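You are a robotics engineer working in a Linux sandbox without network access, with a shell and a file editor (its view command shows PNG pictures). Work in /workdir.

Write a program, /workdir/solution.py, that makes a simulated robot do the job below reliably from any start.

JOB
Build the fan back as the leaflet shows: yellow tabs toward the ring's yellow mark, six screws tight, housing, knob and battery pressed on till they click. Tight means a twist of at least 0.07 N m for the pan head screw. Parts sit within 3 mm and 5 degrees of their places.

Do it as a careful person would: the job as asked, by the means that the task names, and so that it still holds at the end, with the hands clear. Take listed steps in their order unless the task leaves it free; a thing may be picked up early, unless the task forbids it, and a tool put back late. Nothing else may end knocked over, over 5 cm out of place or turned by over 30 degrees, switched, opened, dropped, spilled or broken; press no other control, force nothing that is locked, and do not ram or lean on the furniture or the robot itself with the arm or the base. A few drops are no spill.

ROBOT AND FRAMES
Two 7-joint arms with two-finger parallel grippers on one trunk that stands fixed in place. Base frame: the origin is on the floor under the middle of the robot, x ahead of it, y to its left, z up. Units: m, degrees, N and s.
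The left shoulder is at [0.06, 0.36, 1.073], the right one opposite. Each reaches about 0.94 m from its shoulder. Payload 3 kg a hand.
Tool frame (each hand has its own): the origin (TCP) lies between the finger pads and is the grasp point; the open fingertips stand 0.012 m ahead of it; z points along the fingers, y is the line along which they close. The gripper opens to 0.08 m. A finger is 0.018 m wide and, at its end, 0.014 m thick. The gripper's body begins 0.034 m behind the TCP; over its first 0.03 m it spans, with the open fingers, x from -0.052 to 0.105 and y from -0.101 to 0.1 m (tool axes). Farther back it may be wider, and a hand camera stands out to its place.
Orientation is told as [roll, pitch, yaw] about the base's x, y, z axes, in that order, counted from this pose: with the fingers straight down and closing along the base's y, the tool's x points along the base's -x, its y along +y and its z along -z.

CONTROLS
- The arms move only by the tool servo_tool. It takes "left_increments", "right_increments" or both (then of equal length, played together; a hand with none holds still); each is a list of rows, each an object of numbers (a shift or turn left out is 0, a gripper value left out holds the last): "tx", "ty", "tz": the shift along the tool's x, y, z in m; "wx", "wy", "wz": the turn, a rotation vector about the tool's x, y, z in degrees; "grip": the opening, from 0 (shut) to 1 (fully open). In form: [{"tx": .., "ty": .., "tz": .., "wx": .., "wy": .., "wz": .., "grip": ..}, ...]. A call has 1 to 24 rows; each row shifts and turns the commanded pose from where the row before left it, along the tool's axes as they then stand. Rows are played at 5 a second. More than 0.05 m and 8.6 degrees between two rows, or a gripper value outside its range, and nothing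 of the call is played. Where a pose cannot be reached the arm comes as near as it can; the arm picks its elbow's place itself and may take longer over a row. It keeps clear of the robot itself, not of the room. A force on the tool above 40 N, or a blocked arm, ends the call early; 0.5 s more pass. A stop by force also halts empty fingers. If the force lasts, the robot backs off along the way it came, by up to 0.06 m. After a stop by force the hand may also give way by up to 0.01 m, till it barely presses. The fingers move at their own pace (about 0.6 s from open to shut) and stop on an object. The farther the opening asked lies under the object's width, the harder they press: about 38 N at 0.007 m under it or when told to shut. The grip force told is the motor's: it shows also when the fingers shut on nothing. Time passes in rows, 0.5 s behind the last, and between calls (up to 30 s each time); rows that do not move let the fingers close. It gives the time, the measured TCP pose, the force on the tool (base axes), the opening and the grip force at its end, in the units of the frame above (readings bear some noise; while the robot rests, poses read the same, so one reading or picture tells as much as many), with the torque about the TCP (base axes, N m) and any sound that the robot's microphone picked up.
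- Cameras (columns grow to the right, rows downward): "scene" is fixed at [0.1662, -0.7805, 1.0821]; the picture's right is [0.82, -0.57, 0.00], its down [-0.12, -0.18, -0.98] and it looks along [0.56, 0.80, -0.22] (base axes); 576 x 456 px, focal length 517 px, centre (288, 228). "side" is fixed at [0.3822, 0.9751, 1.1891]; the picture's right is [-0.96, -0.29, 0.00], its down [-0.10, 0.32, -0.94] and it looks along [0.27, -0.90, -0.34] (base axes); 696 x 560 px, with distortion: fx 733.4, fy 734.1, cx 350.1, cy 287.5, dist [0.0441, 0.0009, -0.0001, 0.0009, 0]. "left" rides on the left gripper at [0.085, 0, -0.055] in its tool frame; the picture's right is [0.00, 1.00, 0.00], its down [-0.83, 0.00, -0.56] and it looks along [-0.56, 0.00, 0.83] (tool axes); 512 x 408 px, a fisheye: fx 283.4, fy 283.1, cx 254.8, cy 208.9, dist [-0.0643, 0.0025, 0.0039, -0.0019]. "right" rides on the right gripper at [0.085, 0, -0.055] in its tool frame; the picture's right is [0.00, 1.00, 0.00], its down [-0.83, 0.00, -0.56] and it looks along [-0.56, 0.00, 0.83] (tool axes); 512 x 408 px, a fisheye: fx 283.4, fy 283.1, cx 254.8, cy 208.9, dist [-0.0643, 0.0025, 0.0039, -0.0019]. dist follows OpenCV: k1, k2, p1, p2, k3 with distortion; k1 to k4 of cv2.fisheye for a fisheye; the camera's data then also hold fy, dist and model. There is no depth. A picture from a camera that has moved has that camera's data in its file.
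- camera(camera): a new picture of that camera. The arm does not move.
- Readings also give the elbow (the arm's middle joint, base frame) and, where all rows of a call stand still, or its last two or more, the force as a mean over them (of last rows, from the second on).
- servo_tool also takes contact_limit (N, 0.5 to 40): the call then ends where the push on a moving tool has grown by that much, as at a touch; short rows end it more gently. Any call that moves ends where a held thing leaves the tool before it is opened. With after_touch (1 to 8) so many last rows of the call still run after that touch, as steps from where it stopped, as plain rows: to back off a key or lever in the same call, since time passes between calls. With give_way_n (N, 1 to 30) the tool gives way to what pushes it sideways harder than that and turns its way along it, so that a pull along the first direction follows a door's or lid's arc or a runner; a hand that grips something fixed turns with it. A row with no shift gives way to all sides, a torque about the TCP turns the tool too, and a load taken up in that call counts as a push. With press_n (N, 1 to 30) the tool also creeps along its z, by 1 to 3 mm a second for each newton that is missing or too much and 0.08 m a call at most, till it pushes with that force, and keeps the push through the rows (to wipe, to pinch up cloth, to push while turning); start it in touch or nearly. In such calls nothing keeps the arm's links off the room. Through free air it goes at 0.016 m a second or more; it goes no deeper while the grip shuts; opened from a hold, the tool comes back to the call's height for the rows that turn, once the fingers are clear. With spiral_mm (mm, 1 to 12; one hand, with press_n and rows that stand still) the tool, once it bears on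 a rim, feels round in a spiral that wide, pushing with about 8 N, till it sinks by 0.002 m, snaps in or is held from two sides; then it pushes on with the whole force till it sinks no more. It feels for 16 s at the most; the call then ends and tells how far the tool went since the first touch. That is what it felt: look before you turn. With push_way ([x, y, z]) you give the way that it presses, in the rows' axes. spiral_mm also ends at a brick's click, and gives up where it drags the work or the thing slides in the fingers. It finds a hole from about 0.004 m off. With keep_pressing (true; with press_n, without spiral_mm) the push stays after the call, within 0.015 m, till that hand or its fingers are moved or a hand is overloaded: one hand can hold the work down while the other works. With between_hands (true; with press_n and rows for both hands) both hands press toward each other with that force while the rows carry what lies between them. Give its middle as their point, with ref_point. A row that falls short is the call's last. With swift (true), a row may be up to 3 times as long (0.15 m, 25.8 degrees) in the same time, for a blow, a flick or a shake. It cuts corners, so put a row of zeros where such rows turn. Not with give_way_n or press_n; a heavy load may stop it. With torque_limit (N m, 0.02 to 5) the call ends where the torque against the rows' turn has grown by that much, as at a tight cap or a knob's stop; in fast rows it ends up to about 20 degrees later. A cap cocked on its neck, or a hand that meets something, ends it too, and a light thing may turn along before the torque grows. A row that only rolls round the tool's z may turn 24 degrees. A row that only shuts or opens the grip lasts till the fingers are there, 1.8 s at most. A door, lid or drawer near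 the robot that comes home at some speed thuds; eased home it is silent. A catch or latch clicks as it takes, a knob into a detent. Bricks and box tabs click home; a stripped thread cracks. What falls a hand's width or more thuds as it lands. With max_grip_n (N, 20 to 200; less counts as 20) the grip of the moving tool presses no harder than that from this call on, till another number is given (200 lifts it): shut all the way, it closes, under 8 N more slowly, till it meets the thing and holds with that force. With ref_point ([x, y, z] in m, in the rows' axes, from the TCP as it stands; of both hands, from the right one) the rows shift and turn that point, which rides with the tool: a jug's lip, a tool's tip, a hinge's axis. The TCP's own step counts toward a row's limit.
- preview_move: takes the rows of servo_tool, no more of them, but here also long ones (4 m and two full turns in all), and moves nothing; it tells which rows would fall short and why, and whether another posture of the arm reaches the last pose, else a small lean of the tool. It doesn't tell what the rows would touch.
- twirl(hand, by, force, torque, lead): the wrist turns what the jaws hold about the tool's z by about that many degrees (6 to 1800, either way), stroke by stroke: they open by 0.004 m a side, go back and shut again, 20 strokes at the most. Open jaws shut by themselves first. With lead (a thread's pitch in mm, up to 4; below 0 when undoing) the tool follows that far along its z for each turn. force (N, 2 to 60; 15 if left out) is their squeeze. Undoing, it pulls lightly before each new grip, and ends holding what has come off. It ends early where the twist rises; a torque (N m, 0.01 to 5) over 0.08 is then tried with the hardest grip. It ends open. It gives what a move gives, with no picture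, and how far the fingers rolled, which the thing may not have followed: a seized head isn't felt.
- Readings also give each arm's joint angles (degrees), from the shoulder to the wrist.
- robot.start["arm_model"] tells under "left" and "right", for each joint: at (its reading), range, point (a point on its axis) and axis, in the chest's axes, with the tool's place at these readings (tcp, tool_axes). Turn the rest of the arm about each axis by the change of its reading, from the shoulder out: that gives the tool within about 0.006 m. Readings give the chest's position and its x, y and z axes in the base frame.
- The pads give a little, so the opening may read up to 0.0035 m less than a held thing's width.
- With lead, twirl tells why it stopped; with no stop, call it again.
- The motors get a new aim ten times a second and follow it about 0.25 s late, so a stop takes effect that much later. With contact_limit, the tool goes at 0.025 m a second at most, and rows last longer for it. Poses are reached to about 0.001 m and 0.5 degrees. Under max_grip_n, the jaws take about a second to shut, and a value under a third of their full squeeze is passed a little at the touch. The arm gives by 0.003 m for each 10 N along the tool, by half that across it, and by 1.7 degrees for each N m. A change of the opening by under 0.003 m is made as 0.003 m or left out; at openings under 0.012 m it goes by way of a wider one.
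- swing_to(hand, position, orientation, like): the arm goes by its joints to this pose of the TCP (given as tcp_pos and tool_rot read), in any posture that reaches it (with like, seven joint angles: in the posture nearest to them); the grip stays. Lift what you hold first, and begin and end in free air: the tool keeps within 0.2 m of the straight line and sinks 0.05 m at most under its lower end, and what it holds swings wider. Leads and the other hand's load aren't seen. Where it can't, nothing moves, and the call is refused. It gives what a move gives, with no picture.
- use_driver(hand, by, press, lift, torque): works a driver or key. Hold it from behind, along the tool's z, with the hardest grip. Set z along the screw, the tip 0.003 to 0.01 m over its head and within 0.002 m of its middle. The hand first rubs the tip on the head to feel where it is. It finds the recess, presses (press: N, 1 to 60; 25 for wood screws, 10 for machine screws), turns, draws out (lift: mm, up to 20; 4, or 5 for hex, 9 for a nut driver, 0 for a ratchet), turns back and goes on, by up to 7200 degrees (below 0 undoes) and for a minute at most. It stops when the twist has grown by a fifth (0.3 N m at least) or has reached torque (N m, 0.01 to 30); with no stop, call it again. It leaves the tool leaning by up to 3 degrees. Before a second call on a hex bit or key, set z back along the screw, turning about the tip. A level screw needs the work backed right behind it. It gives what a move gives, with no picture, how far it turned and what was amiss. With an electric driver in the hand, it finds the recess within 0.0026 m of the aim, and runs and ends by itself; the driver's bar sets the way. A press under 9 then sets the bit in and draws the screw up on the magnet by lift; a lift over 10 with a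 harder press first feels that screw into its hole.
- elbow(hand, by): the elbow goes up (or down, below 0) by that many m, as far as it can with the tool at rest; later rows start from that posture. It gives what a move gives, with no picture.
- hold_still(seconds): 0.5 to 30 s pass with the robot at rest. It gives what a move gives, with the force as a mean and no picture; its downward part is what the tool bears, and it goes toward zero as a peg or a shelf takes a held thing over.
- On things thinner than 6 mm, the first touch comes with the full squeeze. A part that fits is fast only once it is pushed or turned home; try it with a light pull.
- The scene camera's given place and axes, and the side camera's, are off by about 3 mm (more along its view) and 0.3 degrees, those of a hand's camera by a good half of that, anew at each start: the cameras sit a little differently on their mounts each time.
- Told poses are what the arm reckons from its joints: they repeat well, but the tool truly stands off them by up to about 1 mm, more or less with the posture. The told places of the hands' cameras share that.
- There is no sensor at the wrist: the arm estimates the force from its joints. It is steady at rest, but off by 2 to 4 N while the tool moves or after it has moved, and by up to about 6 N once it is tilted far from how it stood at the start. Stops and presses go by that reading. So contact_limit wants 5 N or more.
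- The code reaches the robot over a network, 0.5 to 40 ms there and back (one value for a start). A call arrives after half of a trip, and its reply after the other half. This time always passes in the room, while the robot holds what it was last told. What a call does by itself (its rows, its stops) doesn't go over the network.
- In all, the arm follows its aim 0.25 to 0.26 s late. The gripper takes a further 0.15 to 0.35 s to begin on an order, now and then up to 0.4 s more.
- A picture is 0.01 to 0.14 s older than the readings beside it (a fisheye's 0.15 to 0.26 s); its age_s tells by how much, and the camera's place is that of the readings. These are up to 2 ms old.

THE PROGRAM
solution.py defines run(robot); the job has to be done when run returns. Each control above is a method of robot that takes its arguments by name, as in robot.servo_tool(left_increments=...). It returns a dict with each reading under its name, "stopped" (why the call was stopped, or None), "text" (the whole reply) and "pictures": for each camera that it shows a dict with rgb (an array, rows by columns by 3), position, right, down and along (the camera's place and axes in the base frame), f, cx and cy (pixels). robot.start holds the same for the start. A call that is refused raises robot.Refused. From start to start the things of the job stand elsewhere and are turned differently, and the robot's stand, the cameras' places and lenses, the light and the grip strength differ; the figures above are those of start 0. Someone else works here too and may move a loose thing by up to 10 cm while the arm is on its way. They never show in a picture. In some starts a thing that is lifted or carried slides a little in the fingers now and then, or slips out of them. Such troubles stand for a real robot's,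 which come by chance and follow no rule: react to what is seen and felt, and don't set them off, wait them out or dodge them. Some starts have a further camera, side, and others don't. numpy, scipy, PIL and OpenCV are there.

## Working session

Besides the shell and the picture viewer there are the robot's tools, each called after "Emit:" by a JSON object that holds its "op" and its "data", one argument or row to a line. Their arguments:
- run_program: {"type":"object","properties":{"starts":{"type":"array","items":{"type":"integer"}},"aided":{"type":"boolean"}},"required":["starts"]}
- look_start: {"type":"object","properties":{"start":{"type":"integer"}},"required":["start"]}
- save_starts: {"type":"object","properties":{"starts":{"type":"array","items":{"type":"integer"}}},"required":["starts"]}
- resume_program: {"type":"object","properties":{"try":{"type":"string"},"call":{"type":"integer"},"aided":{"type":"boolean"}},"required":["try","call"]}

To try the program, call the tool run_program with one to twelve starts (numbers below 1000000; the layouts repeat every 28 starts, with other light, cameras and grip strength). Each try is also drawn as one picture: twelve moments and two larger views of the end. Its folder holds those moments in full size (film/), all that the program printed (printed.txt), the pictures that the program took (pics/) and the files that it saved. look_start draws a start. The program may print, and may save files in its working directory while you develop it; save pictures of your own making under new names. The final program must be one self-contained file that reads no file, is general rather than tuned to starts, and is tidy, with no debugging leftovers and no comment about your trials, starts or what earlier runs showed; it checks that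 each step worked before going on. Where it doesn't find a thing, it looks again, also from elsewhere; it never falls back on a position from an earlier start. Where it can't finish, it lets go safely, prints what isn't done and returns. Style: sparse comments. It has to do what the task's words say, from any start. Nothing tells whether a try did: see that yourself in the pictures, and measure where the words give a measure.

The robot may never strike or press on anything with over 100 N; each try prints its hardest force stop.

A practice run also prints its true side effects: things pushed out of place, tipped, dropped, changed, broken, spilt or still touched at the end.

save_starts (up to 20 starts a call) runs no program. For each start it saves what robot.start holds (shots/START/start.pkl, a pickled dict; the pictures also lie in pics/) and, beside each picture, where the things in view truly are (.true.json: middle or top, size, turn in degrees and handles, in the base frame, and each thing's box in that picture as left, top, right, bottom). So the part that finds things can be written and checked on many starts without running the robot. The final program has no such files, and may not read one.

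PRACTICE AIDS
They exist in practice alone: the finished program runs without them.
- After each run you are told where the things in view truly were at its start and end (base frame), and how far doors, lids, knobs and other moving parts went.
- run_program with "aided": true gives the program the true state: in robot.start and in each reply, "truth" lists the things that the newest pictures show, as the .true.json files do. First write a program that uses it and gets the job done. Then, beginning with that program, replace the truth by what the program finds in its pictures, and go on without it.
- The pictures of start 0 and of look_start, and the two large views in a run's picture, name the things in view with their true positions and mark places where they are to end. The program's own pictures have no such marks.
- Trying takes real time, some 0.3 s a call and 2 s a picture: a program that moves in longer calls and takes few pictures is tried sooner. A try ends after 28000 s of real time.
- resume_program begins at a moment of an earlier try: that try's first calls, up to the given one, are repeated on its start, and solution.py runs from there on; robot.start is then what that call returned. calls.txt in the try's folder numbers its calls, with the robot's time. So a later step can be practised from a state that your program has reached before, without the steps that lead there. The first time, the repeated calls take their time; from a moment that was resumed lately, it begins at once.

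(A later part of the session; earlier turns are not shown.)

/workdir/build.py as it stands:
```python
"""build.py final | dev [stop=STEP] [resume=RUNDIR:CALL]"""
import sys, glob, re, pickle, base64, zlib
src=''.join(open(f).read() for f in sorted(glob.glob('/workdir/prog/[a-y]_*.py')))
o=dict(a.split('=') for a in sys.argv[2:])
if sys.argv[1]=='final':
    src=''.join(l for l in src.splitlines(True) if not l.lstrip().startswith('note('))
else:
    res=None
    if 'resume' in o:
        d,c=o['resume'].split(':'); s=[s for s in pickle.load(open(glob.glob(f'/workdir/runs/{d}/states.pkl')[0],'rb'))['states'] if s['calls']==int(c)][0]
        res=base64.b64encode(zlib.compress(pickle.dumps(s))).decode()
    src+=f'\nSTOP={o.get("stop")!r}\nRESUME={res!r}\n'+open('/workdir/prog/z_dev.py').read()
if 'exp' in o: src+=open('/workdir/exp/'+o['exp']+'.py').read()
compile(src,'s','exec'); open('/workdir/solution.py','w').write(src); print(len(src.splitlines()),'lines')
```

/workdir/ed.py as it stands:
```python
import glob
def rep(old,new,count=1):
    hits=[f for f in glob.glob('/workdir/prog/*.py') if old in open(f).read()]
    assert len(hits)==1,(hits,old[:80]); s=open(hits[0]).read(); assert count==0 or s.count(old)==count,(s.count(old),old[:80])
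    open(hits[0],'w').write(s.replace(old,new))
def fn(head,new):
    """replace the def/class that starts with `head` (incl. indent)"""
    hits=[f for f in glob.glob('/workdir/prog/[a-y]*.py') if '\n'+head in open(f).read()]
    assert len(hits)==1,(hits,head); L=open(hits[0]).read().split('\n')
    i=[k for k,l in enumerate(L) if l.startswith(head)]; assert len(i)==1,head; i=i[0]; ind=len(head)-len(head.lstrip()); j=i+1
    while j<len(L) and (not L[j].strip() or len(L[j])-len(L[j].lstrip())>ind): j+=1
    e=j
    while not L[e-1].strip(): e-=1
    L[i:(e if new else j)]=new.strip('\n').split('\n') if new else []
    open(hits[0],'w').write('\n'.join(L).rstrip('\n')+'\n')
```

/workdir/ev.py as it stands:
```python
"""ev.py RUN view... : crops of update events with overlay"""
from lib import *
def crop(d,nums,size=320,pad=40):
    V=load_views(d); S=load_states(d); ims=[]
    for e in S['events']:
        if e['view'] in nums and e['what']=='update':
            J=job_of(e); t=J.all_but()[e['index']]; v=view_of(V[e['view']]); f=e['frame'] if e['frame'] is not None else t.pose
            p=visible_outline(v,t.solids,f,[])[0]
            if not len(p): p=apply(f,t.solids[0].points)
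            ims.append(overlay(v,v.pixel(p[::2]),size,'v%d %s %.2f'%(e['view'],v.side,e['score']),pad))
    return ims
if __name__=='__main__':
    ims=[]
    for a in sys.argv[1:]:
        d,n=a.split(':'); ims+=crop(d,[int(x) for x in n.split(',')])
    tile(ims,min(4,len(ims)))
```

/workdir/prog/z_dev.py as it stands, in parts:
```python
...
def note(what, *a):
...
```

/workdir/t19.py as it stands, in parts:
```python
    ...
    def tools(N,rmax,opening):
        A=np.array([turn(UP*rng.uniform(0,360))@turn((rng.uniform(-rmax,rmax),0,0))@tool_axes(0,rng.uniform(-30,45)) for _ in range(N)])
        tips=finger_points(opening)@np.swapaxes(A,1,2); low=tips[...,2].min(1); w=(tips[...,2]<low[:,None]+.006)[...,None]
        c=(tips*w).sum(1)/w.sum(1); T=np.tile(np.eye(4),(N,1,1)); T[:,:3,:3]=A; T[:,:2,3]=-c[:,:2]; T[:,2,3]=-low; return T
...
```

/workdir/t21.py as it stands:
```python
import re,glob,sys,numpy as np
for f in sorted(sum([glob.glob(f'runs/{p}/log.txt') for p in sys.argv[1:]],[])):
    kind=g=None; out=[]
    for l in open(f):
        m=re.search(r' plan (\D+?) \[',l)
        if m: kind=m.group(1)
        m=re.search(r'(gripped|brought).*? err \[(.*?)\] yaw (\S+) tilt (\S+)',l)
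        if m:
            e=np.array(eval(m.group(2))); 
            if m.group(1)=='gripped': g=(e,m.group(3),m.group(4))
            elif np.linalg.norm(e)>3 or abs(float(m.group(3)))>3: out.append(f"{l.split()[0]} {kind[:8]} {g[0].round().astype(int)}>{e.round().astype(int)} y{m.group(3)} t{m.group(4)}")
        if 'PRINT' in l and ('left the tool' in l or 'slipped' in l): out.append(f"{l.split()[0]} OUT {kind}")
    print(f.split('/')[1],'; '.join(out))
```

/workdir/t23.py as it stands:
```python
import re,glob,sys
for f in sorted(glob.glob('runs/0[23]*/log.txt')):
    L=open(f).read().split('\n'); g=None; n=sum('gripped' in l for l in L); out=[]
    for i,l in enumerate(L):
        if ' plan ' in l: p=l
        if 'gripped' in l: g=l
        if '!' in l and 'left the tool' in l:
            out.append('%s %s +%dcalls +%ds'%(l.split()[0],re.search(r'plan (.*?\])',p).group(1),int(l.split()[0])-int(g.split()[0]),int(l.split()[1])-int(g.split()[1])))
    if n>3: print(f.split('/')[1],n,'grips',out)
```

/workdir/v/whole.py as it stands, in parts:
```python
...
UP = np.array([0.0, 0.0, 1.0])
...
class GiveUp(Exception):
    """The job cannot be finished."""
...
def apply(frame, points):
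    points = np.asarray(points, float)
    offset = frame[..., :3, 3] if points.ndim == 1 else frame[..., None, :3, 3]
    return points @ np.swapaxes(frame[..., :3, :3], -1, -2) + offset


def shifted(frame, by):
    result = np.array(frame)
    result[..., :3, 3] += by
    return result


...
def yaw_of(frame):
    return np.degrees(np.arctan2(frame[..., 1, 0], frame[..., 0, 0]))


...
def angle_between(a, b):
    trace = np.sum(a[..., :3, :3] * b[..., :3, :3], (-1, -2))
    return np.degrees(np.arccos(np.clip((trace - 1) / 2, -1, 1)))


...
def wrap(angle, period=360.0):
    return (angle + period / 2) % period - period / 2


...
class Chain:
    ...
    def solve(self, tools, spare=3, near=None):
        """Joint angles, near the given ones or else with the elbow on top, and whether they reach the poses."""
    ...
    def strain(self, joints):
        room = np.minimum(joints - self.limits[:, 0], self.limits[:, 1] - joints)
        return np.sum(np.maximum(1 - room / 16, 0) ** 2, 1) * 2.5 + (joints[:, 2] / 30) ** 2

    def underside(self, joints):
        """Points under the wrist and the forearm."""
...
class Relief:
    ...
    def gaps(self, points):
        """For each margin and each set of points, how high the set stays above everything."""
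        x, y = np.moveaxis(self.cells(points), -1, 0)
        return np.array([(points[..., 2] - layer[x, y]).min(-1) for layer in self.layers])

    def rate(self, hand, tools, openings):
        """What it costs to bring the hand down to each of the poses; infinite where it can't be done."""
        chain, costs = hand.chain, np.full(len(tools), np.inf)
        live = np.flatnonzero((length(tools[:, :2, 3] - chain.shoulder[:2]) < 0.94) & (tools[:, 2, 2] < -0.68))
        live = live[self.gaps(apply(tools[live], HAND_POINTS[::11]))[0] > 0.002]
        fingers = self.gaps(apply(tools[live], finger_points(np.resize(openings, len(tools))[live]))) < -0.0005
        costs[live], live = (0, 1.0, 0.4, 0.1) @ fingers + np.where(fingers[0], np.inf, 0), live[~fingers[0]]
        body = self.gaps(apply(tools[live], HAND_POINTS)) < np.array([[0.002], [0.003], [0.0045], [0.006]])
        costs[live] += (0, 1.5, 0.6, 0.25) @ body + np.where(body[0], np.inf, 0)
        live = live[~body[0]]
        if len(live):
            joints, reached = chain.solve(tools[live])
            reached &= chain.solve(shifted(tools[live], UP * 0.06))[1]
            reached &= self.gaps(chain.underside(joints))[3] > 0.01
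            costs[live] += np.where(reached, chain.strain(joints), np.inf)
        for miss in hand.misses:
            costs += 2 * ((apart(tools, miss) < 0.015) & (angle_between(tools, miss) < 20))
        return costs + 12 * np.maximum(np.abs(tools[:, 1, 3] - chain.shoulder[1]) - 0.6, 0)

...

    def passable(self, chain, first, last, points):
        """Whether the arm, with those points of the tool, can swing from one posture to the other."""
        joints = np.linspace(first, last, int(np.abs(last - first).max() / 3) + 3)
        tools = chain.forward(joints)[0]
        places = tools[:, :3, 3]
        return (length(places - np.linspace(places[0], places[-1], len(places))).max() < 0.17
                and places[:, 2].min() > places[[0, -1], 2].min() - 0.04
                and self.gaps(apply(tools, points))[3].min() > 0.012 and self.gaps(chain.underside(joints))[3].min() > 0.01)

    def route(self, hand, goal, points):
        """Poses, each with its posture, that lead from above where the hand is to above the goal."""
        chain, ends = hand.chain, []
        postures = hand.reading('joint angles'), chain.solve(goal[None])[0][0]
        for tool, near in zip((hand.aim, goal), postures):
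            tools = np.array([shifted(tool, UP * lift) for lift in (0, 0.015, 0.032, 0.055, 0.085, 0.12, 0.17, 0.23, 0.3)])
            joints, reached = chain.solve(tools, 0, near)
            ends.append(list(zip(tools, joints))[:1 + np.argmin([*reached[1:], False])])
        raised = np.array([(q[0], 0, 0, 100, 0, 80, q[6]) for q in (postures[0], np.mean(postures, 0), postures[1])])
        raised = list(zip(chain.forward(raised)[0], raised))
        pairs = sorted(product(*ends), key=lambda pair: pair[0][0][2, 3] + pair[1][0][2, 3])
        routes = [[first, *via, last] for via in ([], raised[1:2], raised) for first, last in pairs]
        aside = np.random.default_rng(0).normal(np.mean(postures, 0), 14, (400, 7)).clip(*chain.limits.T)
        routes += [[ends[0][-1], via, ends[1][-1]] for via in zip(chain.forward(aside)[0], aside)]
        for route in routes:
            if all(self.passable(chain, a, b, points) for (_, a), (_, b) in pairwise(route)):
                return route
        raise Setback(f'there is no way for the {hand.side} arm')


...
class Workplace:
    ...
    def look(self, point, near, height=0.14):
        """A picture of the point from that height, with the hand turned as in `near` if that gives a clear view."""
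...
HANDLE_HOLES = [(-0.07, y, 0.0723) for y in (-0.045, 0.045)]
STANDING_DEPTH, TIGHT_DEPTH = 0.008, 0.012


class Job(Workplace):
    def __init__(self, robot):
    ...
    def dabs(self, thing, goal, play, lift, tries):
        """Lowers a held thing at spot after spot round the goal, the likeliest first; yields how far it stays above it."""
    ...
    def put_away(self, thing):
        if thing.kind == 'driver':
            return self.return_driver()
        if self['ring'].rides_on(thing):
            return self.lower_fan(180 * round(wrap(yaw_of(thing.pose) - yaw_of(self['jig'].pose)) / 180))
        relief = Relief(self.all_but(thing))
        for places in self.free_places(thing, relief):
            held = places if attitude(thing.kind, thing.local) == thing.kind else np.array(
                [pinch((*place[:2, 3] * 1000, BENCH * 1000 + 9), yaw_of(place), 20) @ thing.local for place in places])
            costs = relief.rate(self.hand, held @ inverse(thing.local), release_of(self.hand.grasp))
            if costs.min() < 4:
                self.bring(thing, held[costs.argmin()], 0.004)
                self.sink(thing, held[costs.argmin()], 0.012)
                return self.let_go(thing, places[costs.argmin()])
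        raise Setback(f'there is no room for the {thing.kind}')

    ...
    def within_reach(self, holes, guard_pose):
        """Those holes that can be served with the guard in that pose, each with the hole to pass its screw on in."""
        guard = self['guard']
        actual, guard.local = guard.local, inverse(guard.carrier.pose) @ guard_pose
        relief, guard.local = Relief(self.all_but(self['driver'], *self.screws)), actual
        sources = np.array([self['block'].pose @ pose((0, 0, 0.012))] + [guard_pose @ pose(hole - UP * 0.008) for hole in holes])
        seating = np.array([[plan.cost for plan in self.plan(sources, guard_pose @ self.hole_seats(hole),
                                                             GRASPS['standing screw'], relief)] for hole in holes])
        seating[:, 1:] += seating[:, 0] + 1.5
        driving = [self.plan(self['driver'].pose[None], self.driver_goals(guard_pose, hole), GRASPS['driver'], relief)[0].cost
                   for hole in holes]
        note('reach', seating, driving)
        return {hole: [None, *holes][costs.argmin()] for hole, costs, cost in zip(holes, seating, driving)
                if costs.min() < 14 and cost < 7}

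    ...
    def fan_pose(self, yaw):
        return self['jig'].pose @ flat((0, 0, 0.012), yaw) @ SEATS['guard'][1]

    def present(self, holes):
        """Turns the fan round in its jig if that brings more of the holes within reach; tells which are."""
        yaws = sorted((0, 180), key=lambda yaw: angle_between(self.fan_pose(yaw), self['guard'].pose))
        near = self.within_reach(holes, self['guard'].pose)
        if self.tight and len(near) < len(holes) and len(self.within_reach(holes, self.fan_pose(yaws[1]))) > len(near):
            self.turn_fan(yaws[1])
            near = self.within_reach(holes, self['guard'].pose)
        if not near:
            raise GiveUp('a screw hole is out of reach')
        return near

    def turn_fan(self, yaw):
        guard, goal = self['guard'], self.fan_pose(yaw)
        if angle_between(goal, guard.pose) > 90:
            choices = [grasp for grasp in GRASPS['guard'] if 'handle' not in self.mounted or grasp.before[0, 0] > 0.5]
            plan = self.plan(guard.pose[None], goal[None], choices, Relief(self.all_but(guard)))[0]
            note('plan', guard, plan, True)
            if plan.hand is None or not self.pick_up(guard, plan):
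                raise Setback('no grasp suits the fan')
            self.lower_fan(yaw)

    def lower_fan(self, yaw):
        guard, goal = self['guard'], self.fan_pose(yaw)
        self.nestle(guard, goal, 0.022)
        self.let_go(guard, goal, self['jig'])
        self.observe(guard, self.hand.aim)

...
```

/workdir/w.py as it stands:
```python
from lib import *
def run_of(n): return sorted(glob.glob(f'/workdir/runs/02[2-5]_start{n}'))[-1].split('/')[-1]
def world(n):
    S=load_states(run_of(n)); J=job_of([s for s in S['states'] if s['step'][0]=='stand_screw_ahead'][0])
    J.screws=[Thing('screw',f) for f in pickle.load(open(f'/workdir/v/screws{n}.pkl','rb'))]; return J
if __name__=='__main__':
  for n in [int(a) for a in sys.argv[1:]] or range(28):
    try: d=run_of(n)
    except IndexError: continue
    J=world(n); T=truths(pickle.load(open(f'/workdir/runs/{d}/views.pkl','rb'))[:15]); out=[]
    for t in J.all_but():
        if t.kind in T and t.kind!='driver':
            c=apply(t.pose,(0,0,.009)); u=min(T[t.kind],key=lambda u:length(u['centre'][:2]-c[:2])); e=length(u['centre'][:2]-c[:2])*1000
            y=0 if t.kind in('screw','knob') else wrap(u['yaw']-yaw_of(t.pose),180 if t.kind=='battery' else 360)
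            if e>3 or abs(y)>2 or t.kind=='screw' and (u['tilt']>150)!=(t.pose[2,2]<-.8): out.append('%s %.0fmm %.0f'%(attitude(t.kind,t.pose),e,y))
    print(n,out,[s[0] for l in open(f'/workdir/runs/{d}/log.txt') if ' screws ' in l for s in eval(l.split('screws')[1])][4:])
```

View /workdir/v/a.png

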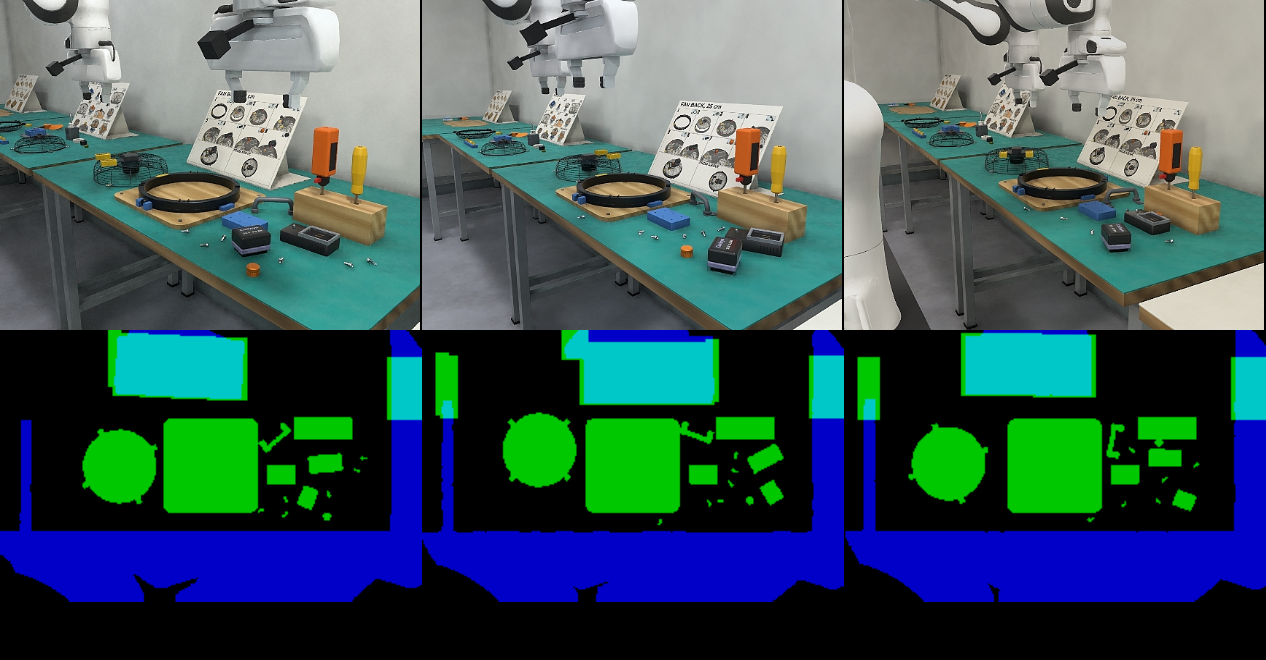

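```bash
cd /workdir && export OMP_NUM_THREADS=1 OPENBLAS_NUM_THREADS=1 && python - <<'E'
from ed import *
rep("""        for route in routes:
            if all(self.passable(chain, a, b, points) for""","""        for margin, route in product((3, 1), routes):
            if all(self.passable(chain, a, b, points, margin) for""")
rep("def passable(self, chain, first, last, points):","def passable(self, chain, first, last, points, margin):")
rep("and self.gaps(apply(tools, points))[3].min() > 0.012 and self.gaps(chain.underside(joints))[3].min() > 0.01)","and self.gaps(apply(tools, points))[margin].min() > 0.012\n                and self.gaps(chain.underside(joints))[3].min() > 0.01)")
rep("np.maximum(1 - room / 16, 0)","np.maximum(1 - room / (16, 16, 16, 26, 16, 16, 16), 0)")
rep("""            joints, reached = chain.solve(tools[live])
            reached &= chain.solve(shifted(tools[live], UP * 0.06))[1]
            reached &= self.gaps(chain.underside(joints))[3] > 0.01
            costs[live] += np.where(reached, chain.strain(joints), np.inf)
""","""            (joints, reached), (raised, leaves) = (chain.solve(shifted(tools[live], UP * lift)) for lift in (0, 0.06))
            reached &= leaves & (self.gaps(chain.underside(joints))[3] > 0.01)
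            costs[live] += np.where(reached, (chain.strain(joints) + chain.strain(raised)) / 2, np.inf)
""")
fn('    def present(','''    def present(self, holes):
        """Turns the fan in its jig if that brings more of the holes within reach; tells which are."""
        near = self.within_reach(holes, self['guard'].pose)
        if self.tight and len(near) < len(holes):
            yaw = max(FAN_YAWS, key=lambda yaw: sum(30 - cost for cost, _ in self.within_reach(holes, self.fan_pose(yaw)).values()))
            self.turn_fan(yaw)
            near = self.within_reach(holes, self['guard'].pose)
        if not near:
            raise GiveUp('a screw hole is out of reach')
        return {hole: via for hole, (_, via) in near.items()}
''')
rep("""        return {hole: [None, *holes][costs.argmin()] for hole, costs, cost in zip(holes, seating, driving)
                if costs.min() < 14 and cost < 7}""","""        return {hole: (costs.min() + cost, [None, *holes][costs.argmin()])
                for hole, costs, cost in zip(holes, seating, driving) if costs.min() < 10 and cost < 6}""")
rep("Those holes that can be served with the guard in that pose, each with the hole to pass its screw on in.","The holes that can be served with the guard in that pose: the cost, and the hole to pass the screw on in.")
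rep("if angle_between(goal, guard.pose) > 90:","if angle_between(goal, guard.pose) > 20:")
rep("return self.lower_fan(180 * round(wrap(yaw_of(thing.pose) - yaw_of(self['jig'].pose)) / 180))","return self.lower_fan(min(FAN_YAWS, key=lambda yaw: angle_between(self.fan_pose(yaw), thing.pose)))")
rep("STANDING_DEPTH, TIGHT_DEPTH = 0.008, 0.012\n","STANDING_DEPTH, TIGHT_DEPTH = 0.008, 0.012\n# The turns of the fan at which the ring's lugs clear the jig's clamps.\nFAN_YAWS = (0, 180, 135, -135, 45, -45)\n")
rep("        note('reach', seating, driving)\n","        note('reach', yaw_of(guard_pose), seating.min(1), driving)\n")
E
python dry.py 4 21 7 10 2>&1 | tail
```

```text
4 [0.81 0.1 ] cpu 87s sim 1443s short 0: lyR0.1 lyR3.0 ~lyR1.4 lyR0.1 ~lyR0.6 lyR0.1 ~lyR2.6 lyR0.5 ~lyR1.8 lyR0.5 guL0.3 stR1.7 stL3.4 v v stR1.6 drR0.3 guL1.1 v stR1.7 stR2.2 drR0.3 guL1.0 v v ~haR3.2 v haR0.3 stR1.5 stR1.1 drR0.3 guL1.1 v v ~hoR3.2 hoL1.1 v ~knR0.9 v knL0.8 v ~baR1.8 v baL1.7 v
21 [0.61 0.1 ] cpu 133s sim 1117s short 0: ~lyR1.0 lyR0.0 ~lyR0.9 lyR0.0 ~lyR3.2 lyR0.3 ~lyR1.1 lyR0.0 ~inR2.6 lyL0.7 v ~haL0.8 ~lyR13.3 v lyR2.6 guL0.0 stL1.1 stL1.1 stL1.8 stR2.3 drR0.0 haR0.0 stR0.8 stR1.0 drR0.0 hoR0.8 knR0.1 baR0.0
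7 [0.81 0.1 ] cpu 91s sim 1433s short 0: ~lyR2.3 lyR0.5 ~lyR2.5 lyL1.1 v ~lyR3.8 v lyR0.0 ~lyR2.1 lyR0.5 ~lyR5.4 lyR1.4 ~lyR4.6 lyR1.8 guL0.3 stR1.7 stL4.4 v stR1.7 drR0.3 guL1.3 v stR1.7 stR2.5 drR0.3 guL1.0 v v ~haR4.3 v haR0.3 stR1.5 stR1.1 drR0.3 guL1.1 v v ~hoR2.2 hoL1.5 v knL0.2 baR5.3
10 [0.81 0.1 ] cpu 104s sim 1355s short 0: lyR0.2 ~lyR2.4 lyR0.2 ~lyR2.0 lyR0.2 ~lyR3.5 lyR0.8 ~lyR2.6 lyR0.5 ~lyR2.5 lyR0.8 guL0.3 stR1.7 stL4.4 v v stR1.6 drR0.4 guL1.1 v stR1.7 stR3.3 drR0.4 guL1.0 v v ~haR3.8 v haR0.2 stR1.6 stR1.1 drR0.4 guL1.1 v v hoR6.0 ~knR2.6 knL1.6 v baL1.4
```

```bash
cd /workdir
python build.py dev
```

```text
1959 lines
```

Emit:
{"op": "run_program", "data": {
  "starts": [4,9,19,92],
  "aided": true
}}

```text
start 4: the program ran to its end; ended at 2057 s after 1467 calls; force stops 1, the hardest at 40 N; side effects: fb drivers power is still touched; picture: runs/035_start4/film.png
truly, at the start (base frame, m): domed wire guard middle [0.804, 0.403, 0.787], turned -17.0 degrees; short carry handle middle [0.899, -0.116, 0.773], turned 41.0 degrees; pan head screw middle [0.642, -0.149, 0.753], turned -179.0 degrees; pan head screw middle [0.692, -0.151, 0.754], turned -155.0 degrees; pan head screw middle [0.789, -0.385, 0.753], turned 131.0 degrees; pan head screw middle [0.71, -0.292, 0.753], turned 81.0 degrees; pan head screw middle [0.656, -0.068, 0.753], turned 173.0 degrees; pan head screw middle [0.829, -0.411, 0.754], turned -89.0 degrees; control housing middle [0.812, -0.284, 0.766], turned -85.0 degrees; ribbed speed knob middle [0.635, -0.288, 0.758], turned -5.0 degrees; small battery middle [0.699, -0.224, 0.772], turned -21.0 degrees; rim ring middle [0.805, 0.1, 0.778], turned -90.0 degrees; electric cross screwdriver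 middle [0.929, -0.233, 0.909], turned -90.0 degrees; cross screwdriver middle [0.93, -0.316, 0.851], turned -90.0 degrees; way bar (green end pushed in: it drives in; red: o middle [0.924, -0.233, 0.858], slid to 0.005 (shut -0.005, open 0.005)
truly, at the end (base frame, m): domed wire guard middle [0.804, 0.1, 0.822], turned 133.0 degrees; short carry handle middle [0.899, -0.116, 0.773], turned 41.0 degrees; pan head screw middle [0.802, -0.065, 0.753], turned -164.0 degrees; pan head screw middle [0.674, 0.105, 0.788], turned -51.0 degrees; pan head screw middle [0.79, -0.165, 0.771], turned 176.0 degrees; pan head screw middle [0.808, 0.231, 0.788], turned 113.0 degrees; pan head screw middle [0.693, -0.115, 0.753], turned -152.0 degrees; pan head screw middle [0.934, 0.096, 0.788], turned 20.0 degrees; control housing middle [0.812, -0.284, 0.766], turned -85.0 degrees; ribbed speed knob middle [0.635, -0.288, 0.758], turned -5.0 degrees; small battery middle [0.699, -0.224, 0.772], turned -21.0 degrees; electric cross screwdriver middle [0.792, -0.035, 0.957], turned -90.0 degrees; way bar (green end pushed in: it drives in; red: o middle [0.787, -0.035, 0.907], slid to 0.005 (shut -0.005, open 0.005); electric cross screwdriver shaft middle [0.793, -0.036, 0.853], turned to -7637.3 degrees (shut 0.0, open 360.0); rim ring middle [0.804, 0.101, 0.778], turned 133.0 degrees; cross screwdriver middle [0.93, -0.316, 0.851], turned -90.0 degrees
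truly, parts that move: way bar (green end pushed in: it drives in; red: o slides from -5 (shut) to 5 (open) mm: 5 at the start, 5 to 5 on the way, 5 at the end; electric cross screwdriver shaft turns from 0 (shut) to 360 (open) degrees: -0 at the start, -7637.3 to -0 on the way, -7637.3 at the end
stand_screw_ahead: stopped in row 5 (right hand): the held thing left the tool; the commanded pose is now the measured one
mount: the guard does not go into its place
seat_screw: stopped in row 10 (right hand): the force on the tool passed its limit at 40 N (the readings are from after the stop); the commanded pose is now the measured one
tighten: the bit did not find the recess
tighten: the bit did not find the recess
tighten: the bit did not find the recess

start 9: the program ran to its end; ended at 126 s after 77 calls; force stops 0; side effects: none; picture: runs/035_start9/film.png
truly, at the start (base frame, m): domed wire guard middle [0.701, 0.322, 0.787], turned -114.0 degrees; short carry handle middle [0.901, -0.204, 0.773], turned -93.0 degrees; pan head screw middle [0.874, -0.155, 0.754], turned -16.0 degrees; pan head screw middle [0.804, -0.231, 0.754], turned 95.0 degrees; pan head screw middle [0.598, -0.163, 0.753], turned -111.0 degrees; pan head screw middle [0.888, -0.107, 0.754], turned -173.0 degrees; pan head screw middle [0.565, -0.201, 0.754], turned 66.0 degrees; control housing middle [0.693, -0.424, 0.766], turned 99.0 degrees; ribbed speed knob middle [0.549, -0.274, 0.758], turned 90.0 degrees; small battery middle [0.583, -0.434, 0.772], turned -109.0 degrees; rim ring middle [0.705, 0.0, 0.778], turned -90.0 degrees; electric cross screwdriver middle [0.829, -0.333, 0.909], turned -90.0 degrees; way bar (green end pushed in: it drives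 in; red: o middle [0.824, -0.333, 0.858], slid to 0.005 (shut -0.005, open 0.005); cross screwdriver middle [0.83, -0.416, 0.851], turned -90.0 degrees; electric cross screwdriver shaft middle [0.83, -0.333, 0.805], turned to -0.0 degrees (shut 0.0, open 360.0)
truly, at the end (base frame, m): domed wire guard middle [0.701, 0.322, 0.787], turned -114.0 degrees; short carry handle middle [0.901, -0.204, 0.773], turned -93.0 degrees; pan head screw middle [0.874, -0.155, 0.754], turned -16.0 degrees; pan head screw middle [0.804, -0.231, 0.754], turned 95.0 degrees; pan head screw middle [0.598, -0.163, 0.753], turned -111.0 degrees; pan head screw middle [0.888, -0.107, 0.754], turned -173.0 degrees; pan head screw middle [0.806, -0.194, 0.754], turned -143.0 degrees; pan head screw middle [0.565, -0.201, 0.754], turned 66.0 degrees; control housing middle [0.693, -0.424, 0.766], turned 99.0 degrees; ribbed speed knob middle [0.549, -0.274, 0.758], turned 90.0 degrees; small battery middle [0.583, -0.434, 0.772], turned -109.0 degrees; rim ring middle [0.705, 0.0, 0.778], turned -90.0 degrees; way bar (green end pushed in: it drives in; red: o middle [0.824, -0.333, 0.858], slid to 0.005 (shut -0.005, open 0.005); electric cross screwdriver shaft middle [0.83, -0.333, 0.805], turned to -0.0 degrees (shut 0.0, open 360.0); electric cross screwdriver middle [0.829, -0.333, 0.909], turned -90.0 degrees; cross screwdriver middle [0.83, -0.416, 0.851], turned -90.0 degrees
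truly, parts that move: way bar (green end pushed in: it drives in; red: o slides from -5 (shut) to 5 (open) mm: 5 at the start, 5 to 5 on the way, 5 at the end; electric cross screwdriver shaft turns from 0 (shut) to 360 (open) degrees: -0 at the start, -0 to -0 on the way, -0 at the end
attempt
    return step(*arguments)
  File "solution.py", line 1274, in survey
    missing = self.find_screws(views, *whole)
  File "solution.py", line 1301, in find_screws
    if (score > 0.87 or self.observe(screw, self.nearest_hand(screw))) and all(
                        ~~~~~~~~~~~~^^^^^^^^^^^^^^^^^^^^^^^^^^^^^^^^^
  File "solution.py", line 1191, in observe
    return self.update(thing, view)
           ~~~~~~~~~~~^^^^^^^^^^^^^
  File "solution.py", line 1223, in update
    note('update', thing, view, frame, score, others)
    ~~~~^^^^^^^^^^^^^^^^^^^^^^^^^^^^^^^^^^^^^^^^^^^^^
  File "solution.py", line 1912, in note
    DEV['events'].append(dict(what=what, index=J.all_but().index(a[0]), view=a[1].number, frame=a[2], score=a[3], **state(J)))
                                               ~~~~~~~~~~~~~~~~~^^^^^^
ValueError: <<run_path>.Thing object at 0x7fd108b29710> is not in list

start 19: the program ran to its end; ended at 1933 s after 1258 calls; force stops 0; side effects: fb guard is still touched; picture: runs/035_start19/film.png
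truly, at the start (base frame, m): domed wire guard middle [0.694, 0.422, 0.787], turned -127.0 degrees; short carry handle middle [0.791, -0.124, 0.773], turned -90.0 degrees; pan head screw middle [0.771, -0.072, 0.754], turned -125.0 degrees; pan head screw middle [0.585, -0.272, 0.754], turned -163.0 degrees; pan head screw middle [0.617, -0.177, 0.754], turned -84.0 degrees; pan head screw middle [0.766, -0.177, 0.754], turned -73.0 degrees; pan head screw middle [0.869, -0.08, 0.754], turned 125.0 degrees; control housing middle [0.719, -0.263, 0.766], turned -84.0 degrees; ribbed speed knob middle [0.529, -0.226, 0.758], turned -112.0 degrees; small battery middle [0.598, -0.342, 0.772], turned -92.0 degrees; electric cross screwdriver middle [0.829, -0.233, 0.909], turned -90.0 degrees; cross screwdriver middle [0.83, -0.316, 0.851], turned -90.0 degrees; rim ring middle [0.705, 0.1, 0.778], turned -90.0 degrees; way bar (green end pushed in: it drives in; red: o middle [0.824, -0.233, 0.858], slid to 0.005 (shut -0.005, open 0.005); electric cross screwdriver shaft middle [0.83, -0.233, 0.805], turned to -0.0 degrees (shut 0.0, open 360.0)
truly, at the end (base frame, m): domed wire guard middle [0.706, 0.096, 0.842], turned -90.0 degrees; short carry handle middle [0.707, 0.178, 0.897], turned -90.0 degrees; pan head screw middle [0.752, 0.167, 0.871], turned 73.0 degrees; pan head screw middle [0.66, 0.166, 0.872], turned -37.0 degrees; pan head screw middle [0.798, 0.004, 0.808], turned 115.0 degrees; pan head screw middle [0.613, 0.187, 0.808], turned -99.0 degrees; pan head screw middle [0.614, 0.003, 0.811], turned 75.0 degrees; control housing middle [0.719, -0.263, 0.766], turned -84.0 degrees; ribbed speed knob middle [0.529, -0.226, 0.758], turned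 -112.0 degrees; small battery middle [0.598, -0.342, 0.772], turned -92.0 degrees; rim ring middle [0.706, 0.095, 0.798], turned -90.0 degrees; leaflet middle [0.992, 0.043, 0.883], turned -91.0 degrees; way bar (green end pushed in: it drives in; red: o middle [0.826, -0.231, 0.859], slid to 0.005 (shut -0.005, open 0.005); electric cross screwdriver middle [0.832, -0.23, 0.909], turned -93.0 degrees; electric cross screwdriver shaft middle [0.83, -0.232, 0.805], turned to -15128.6 degrees (shut 0.0, open 360.0); cross screwdriver middle [0.83, -0.316, 0.851], turned -90.0 degrees
truly, parts that move: way bar (green end pushed in: it drives in; red: o slides from -5 (shut) to 5 (open) mm: 5 at the start, 5 to 5 on the way, 5 at the end; electric cross screwdriver shaft turns from 0 (shut) to 360 (open) degrees: -0 at the start, -15128.6 to -0 on the way, -15128.6 at the end
stand_screw_ahead: the grasp on the screw failed
turn_fan: the guard does not go into its place
turn_fan: the guard does not go into its place
turn_fan: the guard does not go into its place

start 92: the program ran to its end; ended at 541 s after 354 calls; force stops 0; side effects: none; picture: runs/035_start92/film.png
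truly, at the start (base frame, m): domed wire guard middle [0.468, 0.426, 0.787], turned 30.0 degrees; short carry handle middle [0.537, -0.15, 0.773], turned -95.0 degrees; pan head screw middle [0.335, -0.185, 0.754], turned 144.0 degrees; pan head screw middle [0.33, -0.309, 0.754], turned 111.0 degrees; pan head screw middle [0.355, -0.242, 0.754], turned -63.0 degrees; pan head screw middle [0.305, -0.347, 0.754], turned -70.0 degrees; pan head screw middle [0.639, -0.206, 0.754], turned -153.0 degrees; pan head screw middle [0.305, -0.418, 0.754], turned 75.0 degrees; control housing middle [0.474, -0.326, 0.766], turned -83.0 degrees; ribbed speed knob middle [0.273, -0.146, 0.758], turned 27.0 degrees; small battery middle [0.389, -0.326, 0.772], turned -90.0 degrees; rim ring middle [0.455, 0.05, 0.778], turned -90.0 degrees; electric cross screwdriver middle [0.579, -0.283, 0.909], turned -90.0 degrees; cross screwdriver middle [0.58, -0.366, 0.851], turned -90.0 degrees; way bar (green end pushed in: it drives in; red: o middle [0.574, -0.283, 0.858], slid to 0.005 (shut -0.005, open 0.005); electric cross screwdriver shaft middle [0.58, -0.283, 0.805], turned to -0.0 degrees (shut 0.0, open 360.0)
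truly, at the end (base frame, m): domed wire guard middle [0.468, 0.426, 0.787], turned 30.0 degrees; short carry handle middle [0.537, -0.15, 0.773], turned -95.0 degrees; pan head screw middle [0.335, -0.185, 0.754], turned 144.0 degrees; pan head screw middle [0.33, -0.309, 0.754], turned 111.0 degrees; pan head screw middle [0.41, -0.185, 0.771], turned -1.0 degrees; pan head screw middle [0.275, -0.24, 0.753], turned -50.0 degrees; pan head screw middle [0.639, -0.206, 0.754], turned -153.0 degrees; pan head screw middle [0.44, -0.155, 0.771], turned -26.0 degrees; control housing middle [0.474, -0.326, 0.766], turned -83.0 degrees; ribbed speed knob middle [0.273, -0.146, 0.758], turned 27.0 degrees; small battery middle [0.389, -0.326, 0.772], turned -90.0 degrees; electric cross screwdriver middle [0.579, -0.283, 0.909], turned -90.0 degrees; way bar (green end pushed in: it drives in; red: o middle [0.574, -0.283, 0.858], slid to 0.005 (shut -0.005, open 0.005); electric cross screwdriver shaft middle [0.58, -0.283, 0.805], turned to -0.0 degrees (shut 0.0, open 360.0); cross screwdriver middle [0.58, -0.366, 0.851], turned -90.0 degrees; rim ring middle [0.455, 0.05, 0.778], turned -90.0 degrees
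truly, parts that move: way bar (green end pushed in: it drives in; red: o slides from -5 (shut) to 5 (open) mm: 5 at the start, 5 to 5 on the way, 5 at the end; electric cross screwdriver shaft turns from 0 (shut) to 360 (open) degrees: -0 at the start, -0 to -0 on the way, -0 at the end
stand_screw_ahead: stopped in row 4 (left hand): the held thing left the tool; the commanded pose is now the measured one
stand_screw_ahead: swing_to was refused: it found no way there; nothing moved
stand_screw_ahead: swing_to was refused: it found no way there; nothing moved
stand_screw_ahead: swing_to was refused: it found no way there; nothing moved
```

```bash
cd /workdir && for s in 4 19 92; do echo "== $s: slow $(grep -c 'slow swing' runs/035_start$s/log.txt) halving $(grep -c halving runs/035_start$s/log.txt)"; grep -a "slow swing\|likeness" runs/035_start$s/log.txt | awk '{$2="";printf "%s;", $0}'; echo; done; ./lg 035_start92 | grep -B9 -m1 "refused" | cut -c1-140; grep -a -m8 -n "swing_to" runs/035_start92/calls.txt | tail -1 | cut -c1-300; ./lg 035_start19 | grep -A22 "STEP turn_fan" | cut -c1-120
```

```text
== 4: slow 18 halving 0
47  slow swing 2.4 s for 31;281  slow swing 2.4 s for 31;505  slow swing 2.4 s for 31;587  slow swing 2.5 s for 35;588  slow swing 2.4 s for 31;592  slow swing 2.5 s for 34;611  slow swing 2.4 s for 29;697  slow swing 2.4 s for 31;860  likeness 0.5 -3.0;883  likeness 0.76 -2.0;893  slow swing 2.3 s for 28;898  slow swing 2.3 s for 26;931  slow swing 2.3 s for 26;1081  likeness 0.49 -1.0;1178  slow swing 2.3 s for 28;1179  slow swing 2.3 s for 28;1197  slow swing 2.4 s for 31;1202  slow swing 2.5 s for 34;1337  slow swing 2.4 s for 31;1356  slow swing 2.5 s for 34;1364  slow swing 2.2 s for 23;
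== 19: slow 4 halving 0
45  slow swing 2.5 s for 35;190  slow swing 2.2 s for 22;203  slow swing 2.2 s for 23;709  likeness 0.52 -5.0;732  likeness 0.52 -4.0;882  likeness 0.49 -5.0;910  likeness 0.61 -6.0;1065  slow swing 2.5 s for 34;1097  likeness 0.34 -6.0;1121  likeness 0.34 -5.0;
== 92: slow 3 halving 9
27  slow swing 2.2 s for 22;294  slow swing 2.1 s for 18;348  slow swing 2.4 s for 30;
221 route via 1
228 see screw v32 .88 [.9 -1.1 0] -2.4 err [-.6 .1 -.5] tilt 80 [.88 .74 .73]
237 gripped w 8 z -.6 err [-4 -1.3 -.6] tilt 80
247 brought [.4 0 8.1] F [-1 -2 3] w 8 err [3.6 .9 .3] tilt 80 [0 -15 -180]
248 sunk [.5 .2 .3] F [0 -2 2] w 8 err [3.5 .7 .1] tilt 80 
250 plan lying screw [279.9 -240.8 751.8] left .2 direct [0 45 180]
253 halving
254 halving
256 halving
256 PRINT stand_screw_ahead: swing_to was refused: it found no way there; nothing moved
21:21 22.2 s swing_to
1138 STEP turn_fan (0,)
1138 plan guard [703.2 99.5 785] right .6 direct [0 -10 -48]
1143 see guard v92 .58 [4.6 -1.6 0] -3.8 err [-1.8 2.1 0] yaw -.5 
1148 gripped w 35.8 z .3 err [-1.8 1.3 -.3] yaw -.4 
1160 brought [.1 .1 22] F [-1 1 -9] w 35.8 err [.7 -2.5 -1] yaw -.5 [0 -10 91]
1161 sunk [.4 1.3 7.9] F [-2 2 -8] w 35.8 err [-.6 -2.7 -.9] yaw -.5 tilt 1 
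1163 sunk [-.1 -.5 8.4] F [-2 0 -9] w 35.8 err [-.2 -3.1 -.4] yaw -.3 tilt 1 
1165 sunk [-1.6 .8 7.4] F [-2 2 -10] w 35.8 err [.3 -2.4 -.4] yaw -.2 tilt 1 
1167 sunk [2.8 -.5 16.3] F [1 -1 -7] w 35.8 err [.4 -2.9 -.3] yaw -.3 tilt 1 
1169 sunk [-.5 -1 9] F [0 1 -7] w 35.8 err [.2 -2.4 0] yaw -.1 tilt 1 
1171 sunk [.8 -1.7 9.6] F [0 2 -7] w 35.8 err [-.2 -2.5 -.6] yaw -.3 
1173 sunk [-1.5 -.9 9.1] F [-1 2 -8] w 35.8 err [.2 -3.3 -.1] yaw -.1 tilt 1 
1175 sunk [1.7 2.1 6.7] F [-2 0 -9] w 35.8 err [.1 -2.5 -.7] yaw -.3 tilt 1 
1177 sunk [-.7 3.2 3.8] F [-1 3 -9] w 35.8 err [-.5 -2.6 -.8] yaw -.3 tilt 1 
1179 sunk [-1.1 -1.8 9.8] F [-2 -1 -8] w 35.8 err [-.2 -2.4 -.8] yaw -.2 
1181 sunk [-2.9 -2.1 17.8] F [0 0 -7] w 35.8 err [.4 -3.3 -.8] yaw -.1 tilt 1 
1183 sunk [-4.4 .9 17.6] F [-1 -1 -6] w 35.8 err [-.1 -3.1 -.6] yaw -.2 tilt 1 
1185 sunk [.4 -1.8 9.9] F [0 1 -6] w 35.8 err [.3 -2.4 -.9] yaw -.2 
1187 sunk [-2.3 .7 17.6] F [0 -1 -8] w 35.8 err [-.2 -3.1 -.6] yaw -.1 tilt 1 
1188 PRINT turn_fan: the guard does not go into its place
1193 brought [.2 .1 21.4] F [0 0 -8] w 35.8 err [.3 -3.5 -.4] yaw -.2 tilt 1 [0 -10 90]
1194 sunk [.1 .7 7.6] F [0 1 -6] w 35.8 err [-.5 -3.3 -.6] yaw -.3 tilt 1 
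1196 sunk [.8 -.5 8.9] F [-1 2 -7] w 35.8 err [-.1 -2.7 -.9] yaw -.3 tilt 1 
```

```bash
cd /workdir && ./lg 035_start4 | grep -B22 -A14 -m1 "passed its limit" | cut -c1-130
```

```text
587 slow swing 2.5 s for 35
588 slow swing 2.4 s for 31
592 slow swing 2.5 s for 34
610 STEP mount ('guard',)
610 route via 1
611 slow swing 2.4 s for 29
619 see ring v57 .73 [.1 .7 0] -.5 err [.2 .5 0] yaw .3 
619 plan guard [789.6 389.4 750] left .2 direct [0 0 90]
623 see guard v58 .59 [.7 -.4 0] 0 err [-.3 1 0] yaw .2 
630 gripped w 43.8 z -.1 err [-.1 1.1 .1] yaw .2 
637 brought [-.2 -.3 12.1] F [-1 -1 -5] w 43.8 err [.4 0 -.1] yaw .2 tilt 1 [0 0 0]
638 sunk [.2 -.7 -.2] F [-1 0 -2] w 43.8 err [1 0 .2] yaw .1 
644 see guard v59 .68 [.4 -.9 0] -.4 err [.9 .4 0] yaw .7 
644 STEP present ([(0.0919 .0919 .0065) (0.0919 -.0919 .0065) (-.0919 .0919 .0065) (-.0919 -.0919 .0065)],)
644 reach -90.7 [inf 1.6 inf 5.8] [inf .9 inf .9]
644 STEP seat_screw ((-.0919 -.0919 .0065) (0.0919 -.0919 .0065))
644 plan standing screw [760.5 -165.2 762] right 1.7 direct [0 0 45]
652 see block v60 .59 [.2 -.4 0] 0 
652 see screw v60 .97 [0 0 0] -.1 err [-.7 .6 0] [.84 .8 .79 .97]
657 gripped w 8 z -.3 err [-.3 .3 .3] tilt 1
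662 see guard v61 .85 [2.5 -.3 0] 0 err [-1.6 .7 0] yaw .7 
665 brought [.2 .2 9.3] F [-1 1 0] w 8 err [.2 .2 .2] tilt 2 [0 0 44]
666 ! stopped in row 10 (right hand): the force on the tool passed its limit at 40 N 
666 PRINT seat_screw: stopped in row 10 (right hand): the force on the tool passed its limit at 40 N 
674 brought [-.3 .4 4.1] F [-1 0 0] w 8 err [-.1 -.4 .3] tilt 20 [0 20 90]
675 sunk [.2 .7 -.3] F [-1 0 0] w 8 err [-.6 -.7 .7] tilt 22 
697 slow swing 2.4 s for 31
719 STEP seat_screw ((-.0919 -.0919 .0065) (0.0919 -.0919 .0065))
719 plan standing screw [760.6 -135.6 762] right 1.1 direct [0 0 45]
725 see block v70 .64 [-.1 .3 0] -.1 [.9 .83 .62]
725 see screw v70 .97 [0 0 0] .1 err [-.5 .3 0] [.84 .79 .78 .97]
730 gripped w 8 z .1 err [-.1 -.2 -.1] tilt 2
735 see guard v71 .80 [.6 .2 0] 0 err [-2.2 .5 0] yaw .7 
738 brought [-.5 -.2 9.3] F [0 -1 0] w 8 err [.3 -.6 -.8] tilt 2 [0 0 44]
739 sunk [-.6 .1 5] F [-1 0 1] w 8 err [.4 .1 -.5] tilt 2 
740 felt [-1.6 .1 -.9] F [-1 -1 1] w 7.7 err [-.5 -.8 -.6] 
741 sunk [-1.6 .1 -.9] F [-2 -1 2] w 8 err [-.5 -.8 -.6] 
```

```bash
cd /workdir && ./lg 035_start4 935 1100 | grep -v "slow\|reach\|route" | cut -c1-125 | awk '/ dab /{printf "%s", $3" "$4" "$5" "; next} {print}'; python ev.py 035_start4:$(./lg 035_start4 975 1100 | grep "see guard" | awk '{print substr($4,2)}' | paste -sd,)
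```

```text
939 see block v85 .65 [-.2 -.1 0] -.1 
939 see screw v85 1.02 [0 0 0] -.4 err [-.5 .8 0] [.84 .79 .86 1.02]
946 gripped w 8 z .2 err [-.6 .5 -.2] tilt 1
953 see guard v86 .47 [.6 -.9 0] 0 err [-1.4 .6 0] yaw .6 
958 brought [-.2 -.2 9.2] F [-1 -1 1] w 8 err [-.2 -.5 .3] tilt 1 [0 9 179]
959 sunk [-.3 .1 -1.4] F [1 -1 2] w 8 err [-.1 .1 -.1] 
961 STEP seat_screw ((-.0919 .0919 .0065) None)
961 plan standing screw [790.4 -135.8 762] right 2.1 direct [0 15 105]
968 see block v87 .71 [.1 1 0] .1 
968 see screw v87 1.03 [0 0 0] 0 err [-.5 -.2 0] [.81 .78 .89 1.03]
973 gripped w 8 z .1 err [-.4 -.3 -.1] tilt 4
983 see guard v88 .46 [-1.1 -5.9 0] 0 err [.7 6.5 0] yaw -.4 
989 brought [-.3 0 9.9] F [-1 -1 2] w 7.7 err [.3 -.5 -1.4] tilt 1 [0 15 -90]
990 sunk [0 .2 9.9] F [-2 -2 1] w 7.7 err [0 -.8 -1.4] tilt 1 
992 sunk [-.2 -.4 9.7] F [-1 -3 0] w 7.7 err [.2 -1.2 -1.2] tilt 1 
994 sunk [.6 -.6 9.8] F [-2 -1 2] w 7.7 err [.4 -1 -1.3] tilt 1 
996 sunk [-.6 0 9.9] F [-2 -1 2] w 7.7 err [-.4 -1.6 -1.4] tilt 1 
998 sunk [.9 .3 9.8] F [-2 -1 2] w 7.7 err [.1 -.9 -1.3] tilt 1 
1000 sunk [-.2 1.5 9.8] F [-1 -3 1] w 7.7 err [.2 -1.1 -1.3] tilt 1 
1002 sunk [-.4 -1.5 9.9] F [0 -1 1] w 7.7 err [.4 -1.1 -1.4] tilt 1 
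1004 sunk [-1.8 .9 9.7] F [-2 -2 1] w 7.7 err [-.2 -1.5 -1.2] tilt 1 
1006 sunk [-1.2 -.1 9.9] F [-1 -1 1] w 7.7 err [.2 -1.5 -1.4] tilt 1 
1008 sunk [.9 .5 9.7] F [-1 -2 1] w 7.7 err [.1 -1.1 -1.2] tilt 1 
1010 sunk [2 -.3 9.8] F [-2 -2 0] w 7.7 err [0 -1.2 -1.3] tilt 1 
1012 sunk [.7 1.5 9.7] F [-3 -2 1] w 7.7 err [.3 -1 -1.2] tilt 1 
1014 sunk [1.4 -1.4 9.8] F [-1 -2 2] w 7.7 err [-.4 -1.1 -1.3] tilt 1 
1016 sunk [-1.6 -1.1 9.8] F [-1 -3 2] w 7.7 err [-.4 -1.4 -1.3] tilt 1 
1018 sunk [2 .2 10] F [0 -2 1] w 7.7 err [0 -.7 -1.5] tilt 1 
1020 sunk [-1.1 1.1 9.8] F [-1 -1 1] w 7.7 err [.1 -.6 -1.3] tilt 1 
1022 sunk [.4 -1.6 9.9] F [-2 -2 2] w 7.7 err [.6 -.9 -1.4] tilt 1 
1024 sunk [2.4 1.2 9.7] F [-2 -1 1] w 7.7 err [-.4 -.7 -1.2] tilt 1 
1026 sunk [-2.3 -.2 9.6] F [0 -3 1] w 7.7 err [.3 -1.3 -1.1] tilt 1 
1028 sunk [-1.4 2.1 9.8] F [-1 -1 2] w 7.7 err [-.6 -.6 -1.3] tilt 1 
1030 sunk [.4 2.6 9.7] F [-1 0 2] w 7.7 err [.6 -1.1 -1.2] tilt 1 
1032 sunk [-2.2 -2.5 -2.3] F [-2 -2 0] w 7.7 err [.2 -1 -1.2] tilt 1 
1034 STEP tighten ((0.0919 .0919 .0065),)
1034 plan driver [930.9 -232.8 756] right .4 direct [0 -30 0]
1042 see stand v89 .73 [-.1 .3 0] 0 
1047 gripped w 41.9 z 0 [-.4 -1.1 0] ax [-.01 .01 -5090.7]
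1056 brought [.1 .4 16.3] F [-2 0 -1] w 41.9 [.6 -1.3 .2] ax [-.01 0 -5090.7] [0 -30 0]
1058 see driver v90 .79 [.3 -1.2 0] 0 [.3 -.1 .1] ax [-.01 0 -5090.7] 
1058 see guard v90 .66 [.8 6.3 0] 0 err [-.1 .2 0] yaw -.4 
[-.2 1.6 2.3] [.4 -.6 4.5] [.6 2.4 3.8] [-.1 1.6 2.4] 1074 ! heard: click
1074 driven [.3 2.5 -2.6] F [-1 -2 11] [-.04 .08 .47] w 41.9 [-.4 -.6 .1] ax [-.02 0 -7622.3] 
1081 likeness .49 -1.0
1081 STEP tighten ((-.0919 .0919 .0065),)
1091 brought [.9 .5 16.6] F [0 -1 -1] w 41.9 [-.7 -.4 -.1] ax [-.01 0 -7622.3] [0 -30 0]
1093 see driver v93 .83 [-3.3 -.3 0] 0 [2.7 -.2 -.1] ax [-.01 0 -7622.3] 
1093 see guard v93 .83 [-.7 0 0] 0 err [-.4 .2 0] yaw -.4 
[.1 3.5 -3 [-.1 -2.8 -3.5] 
```

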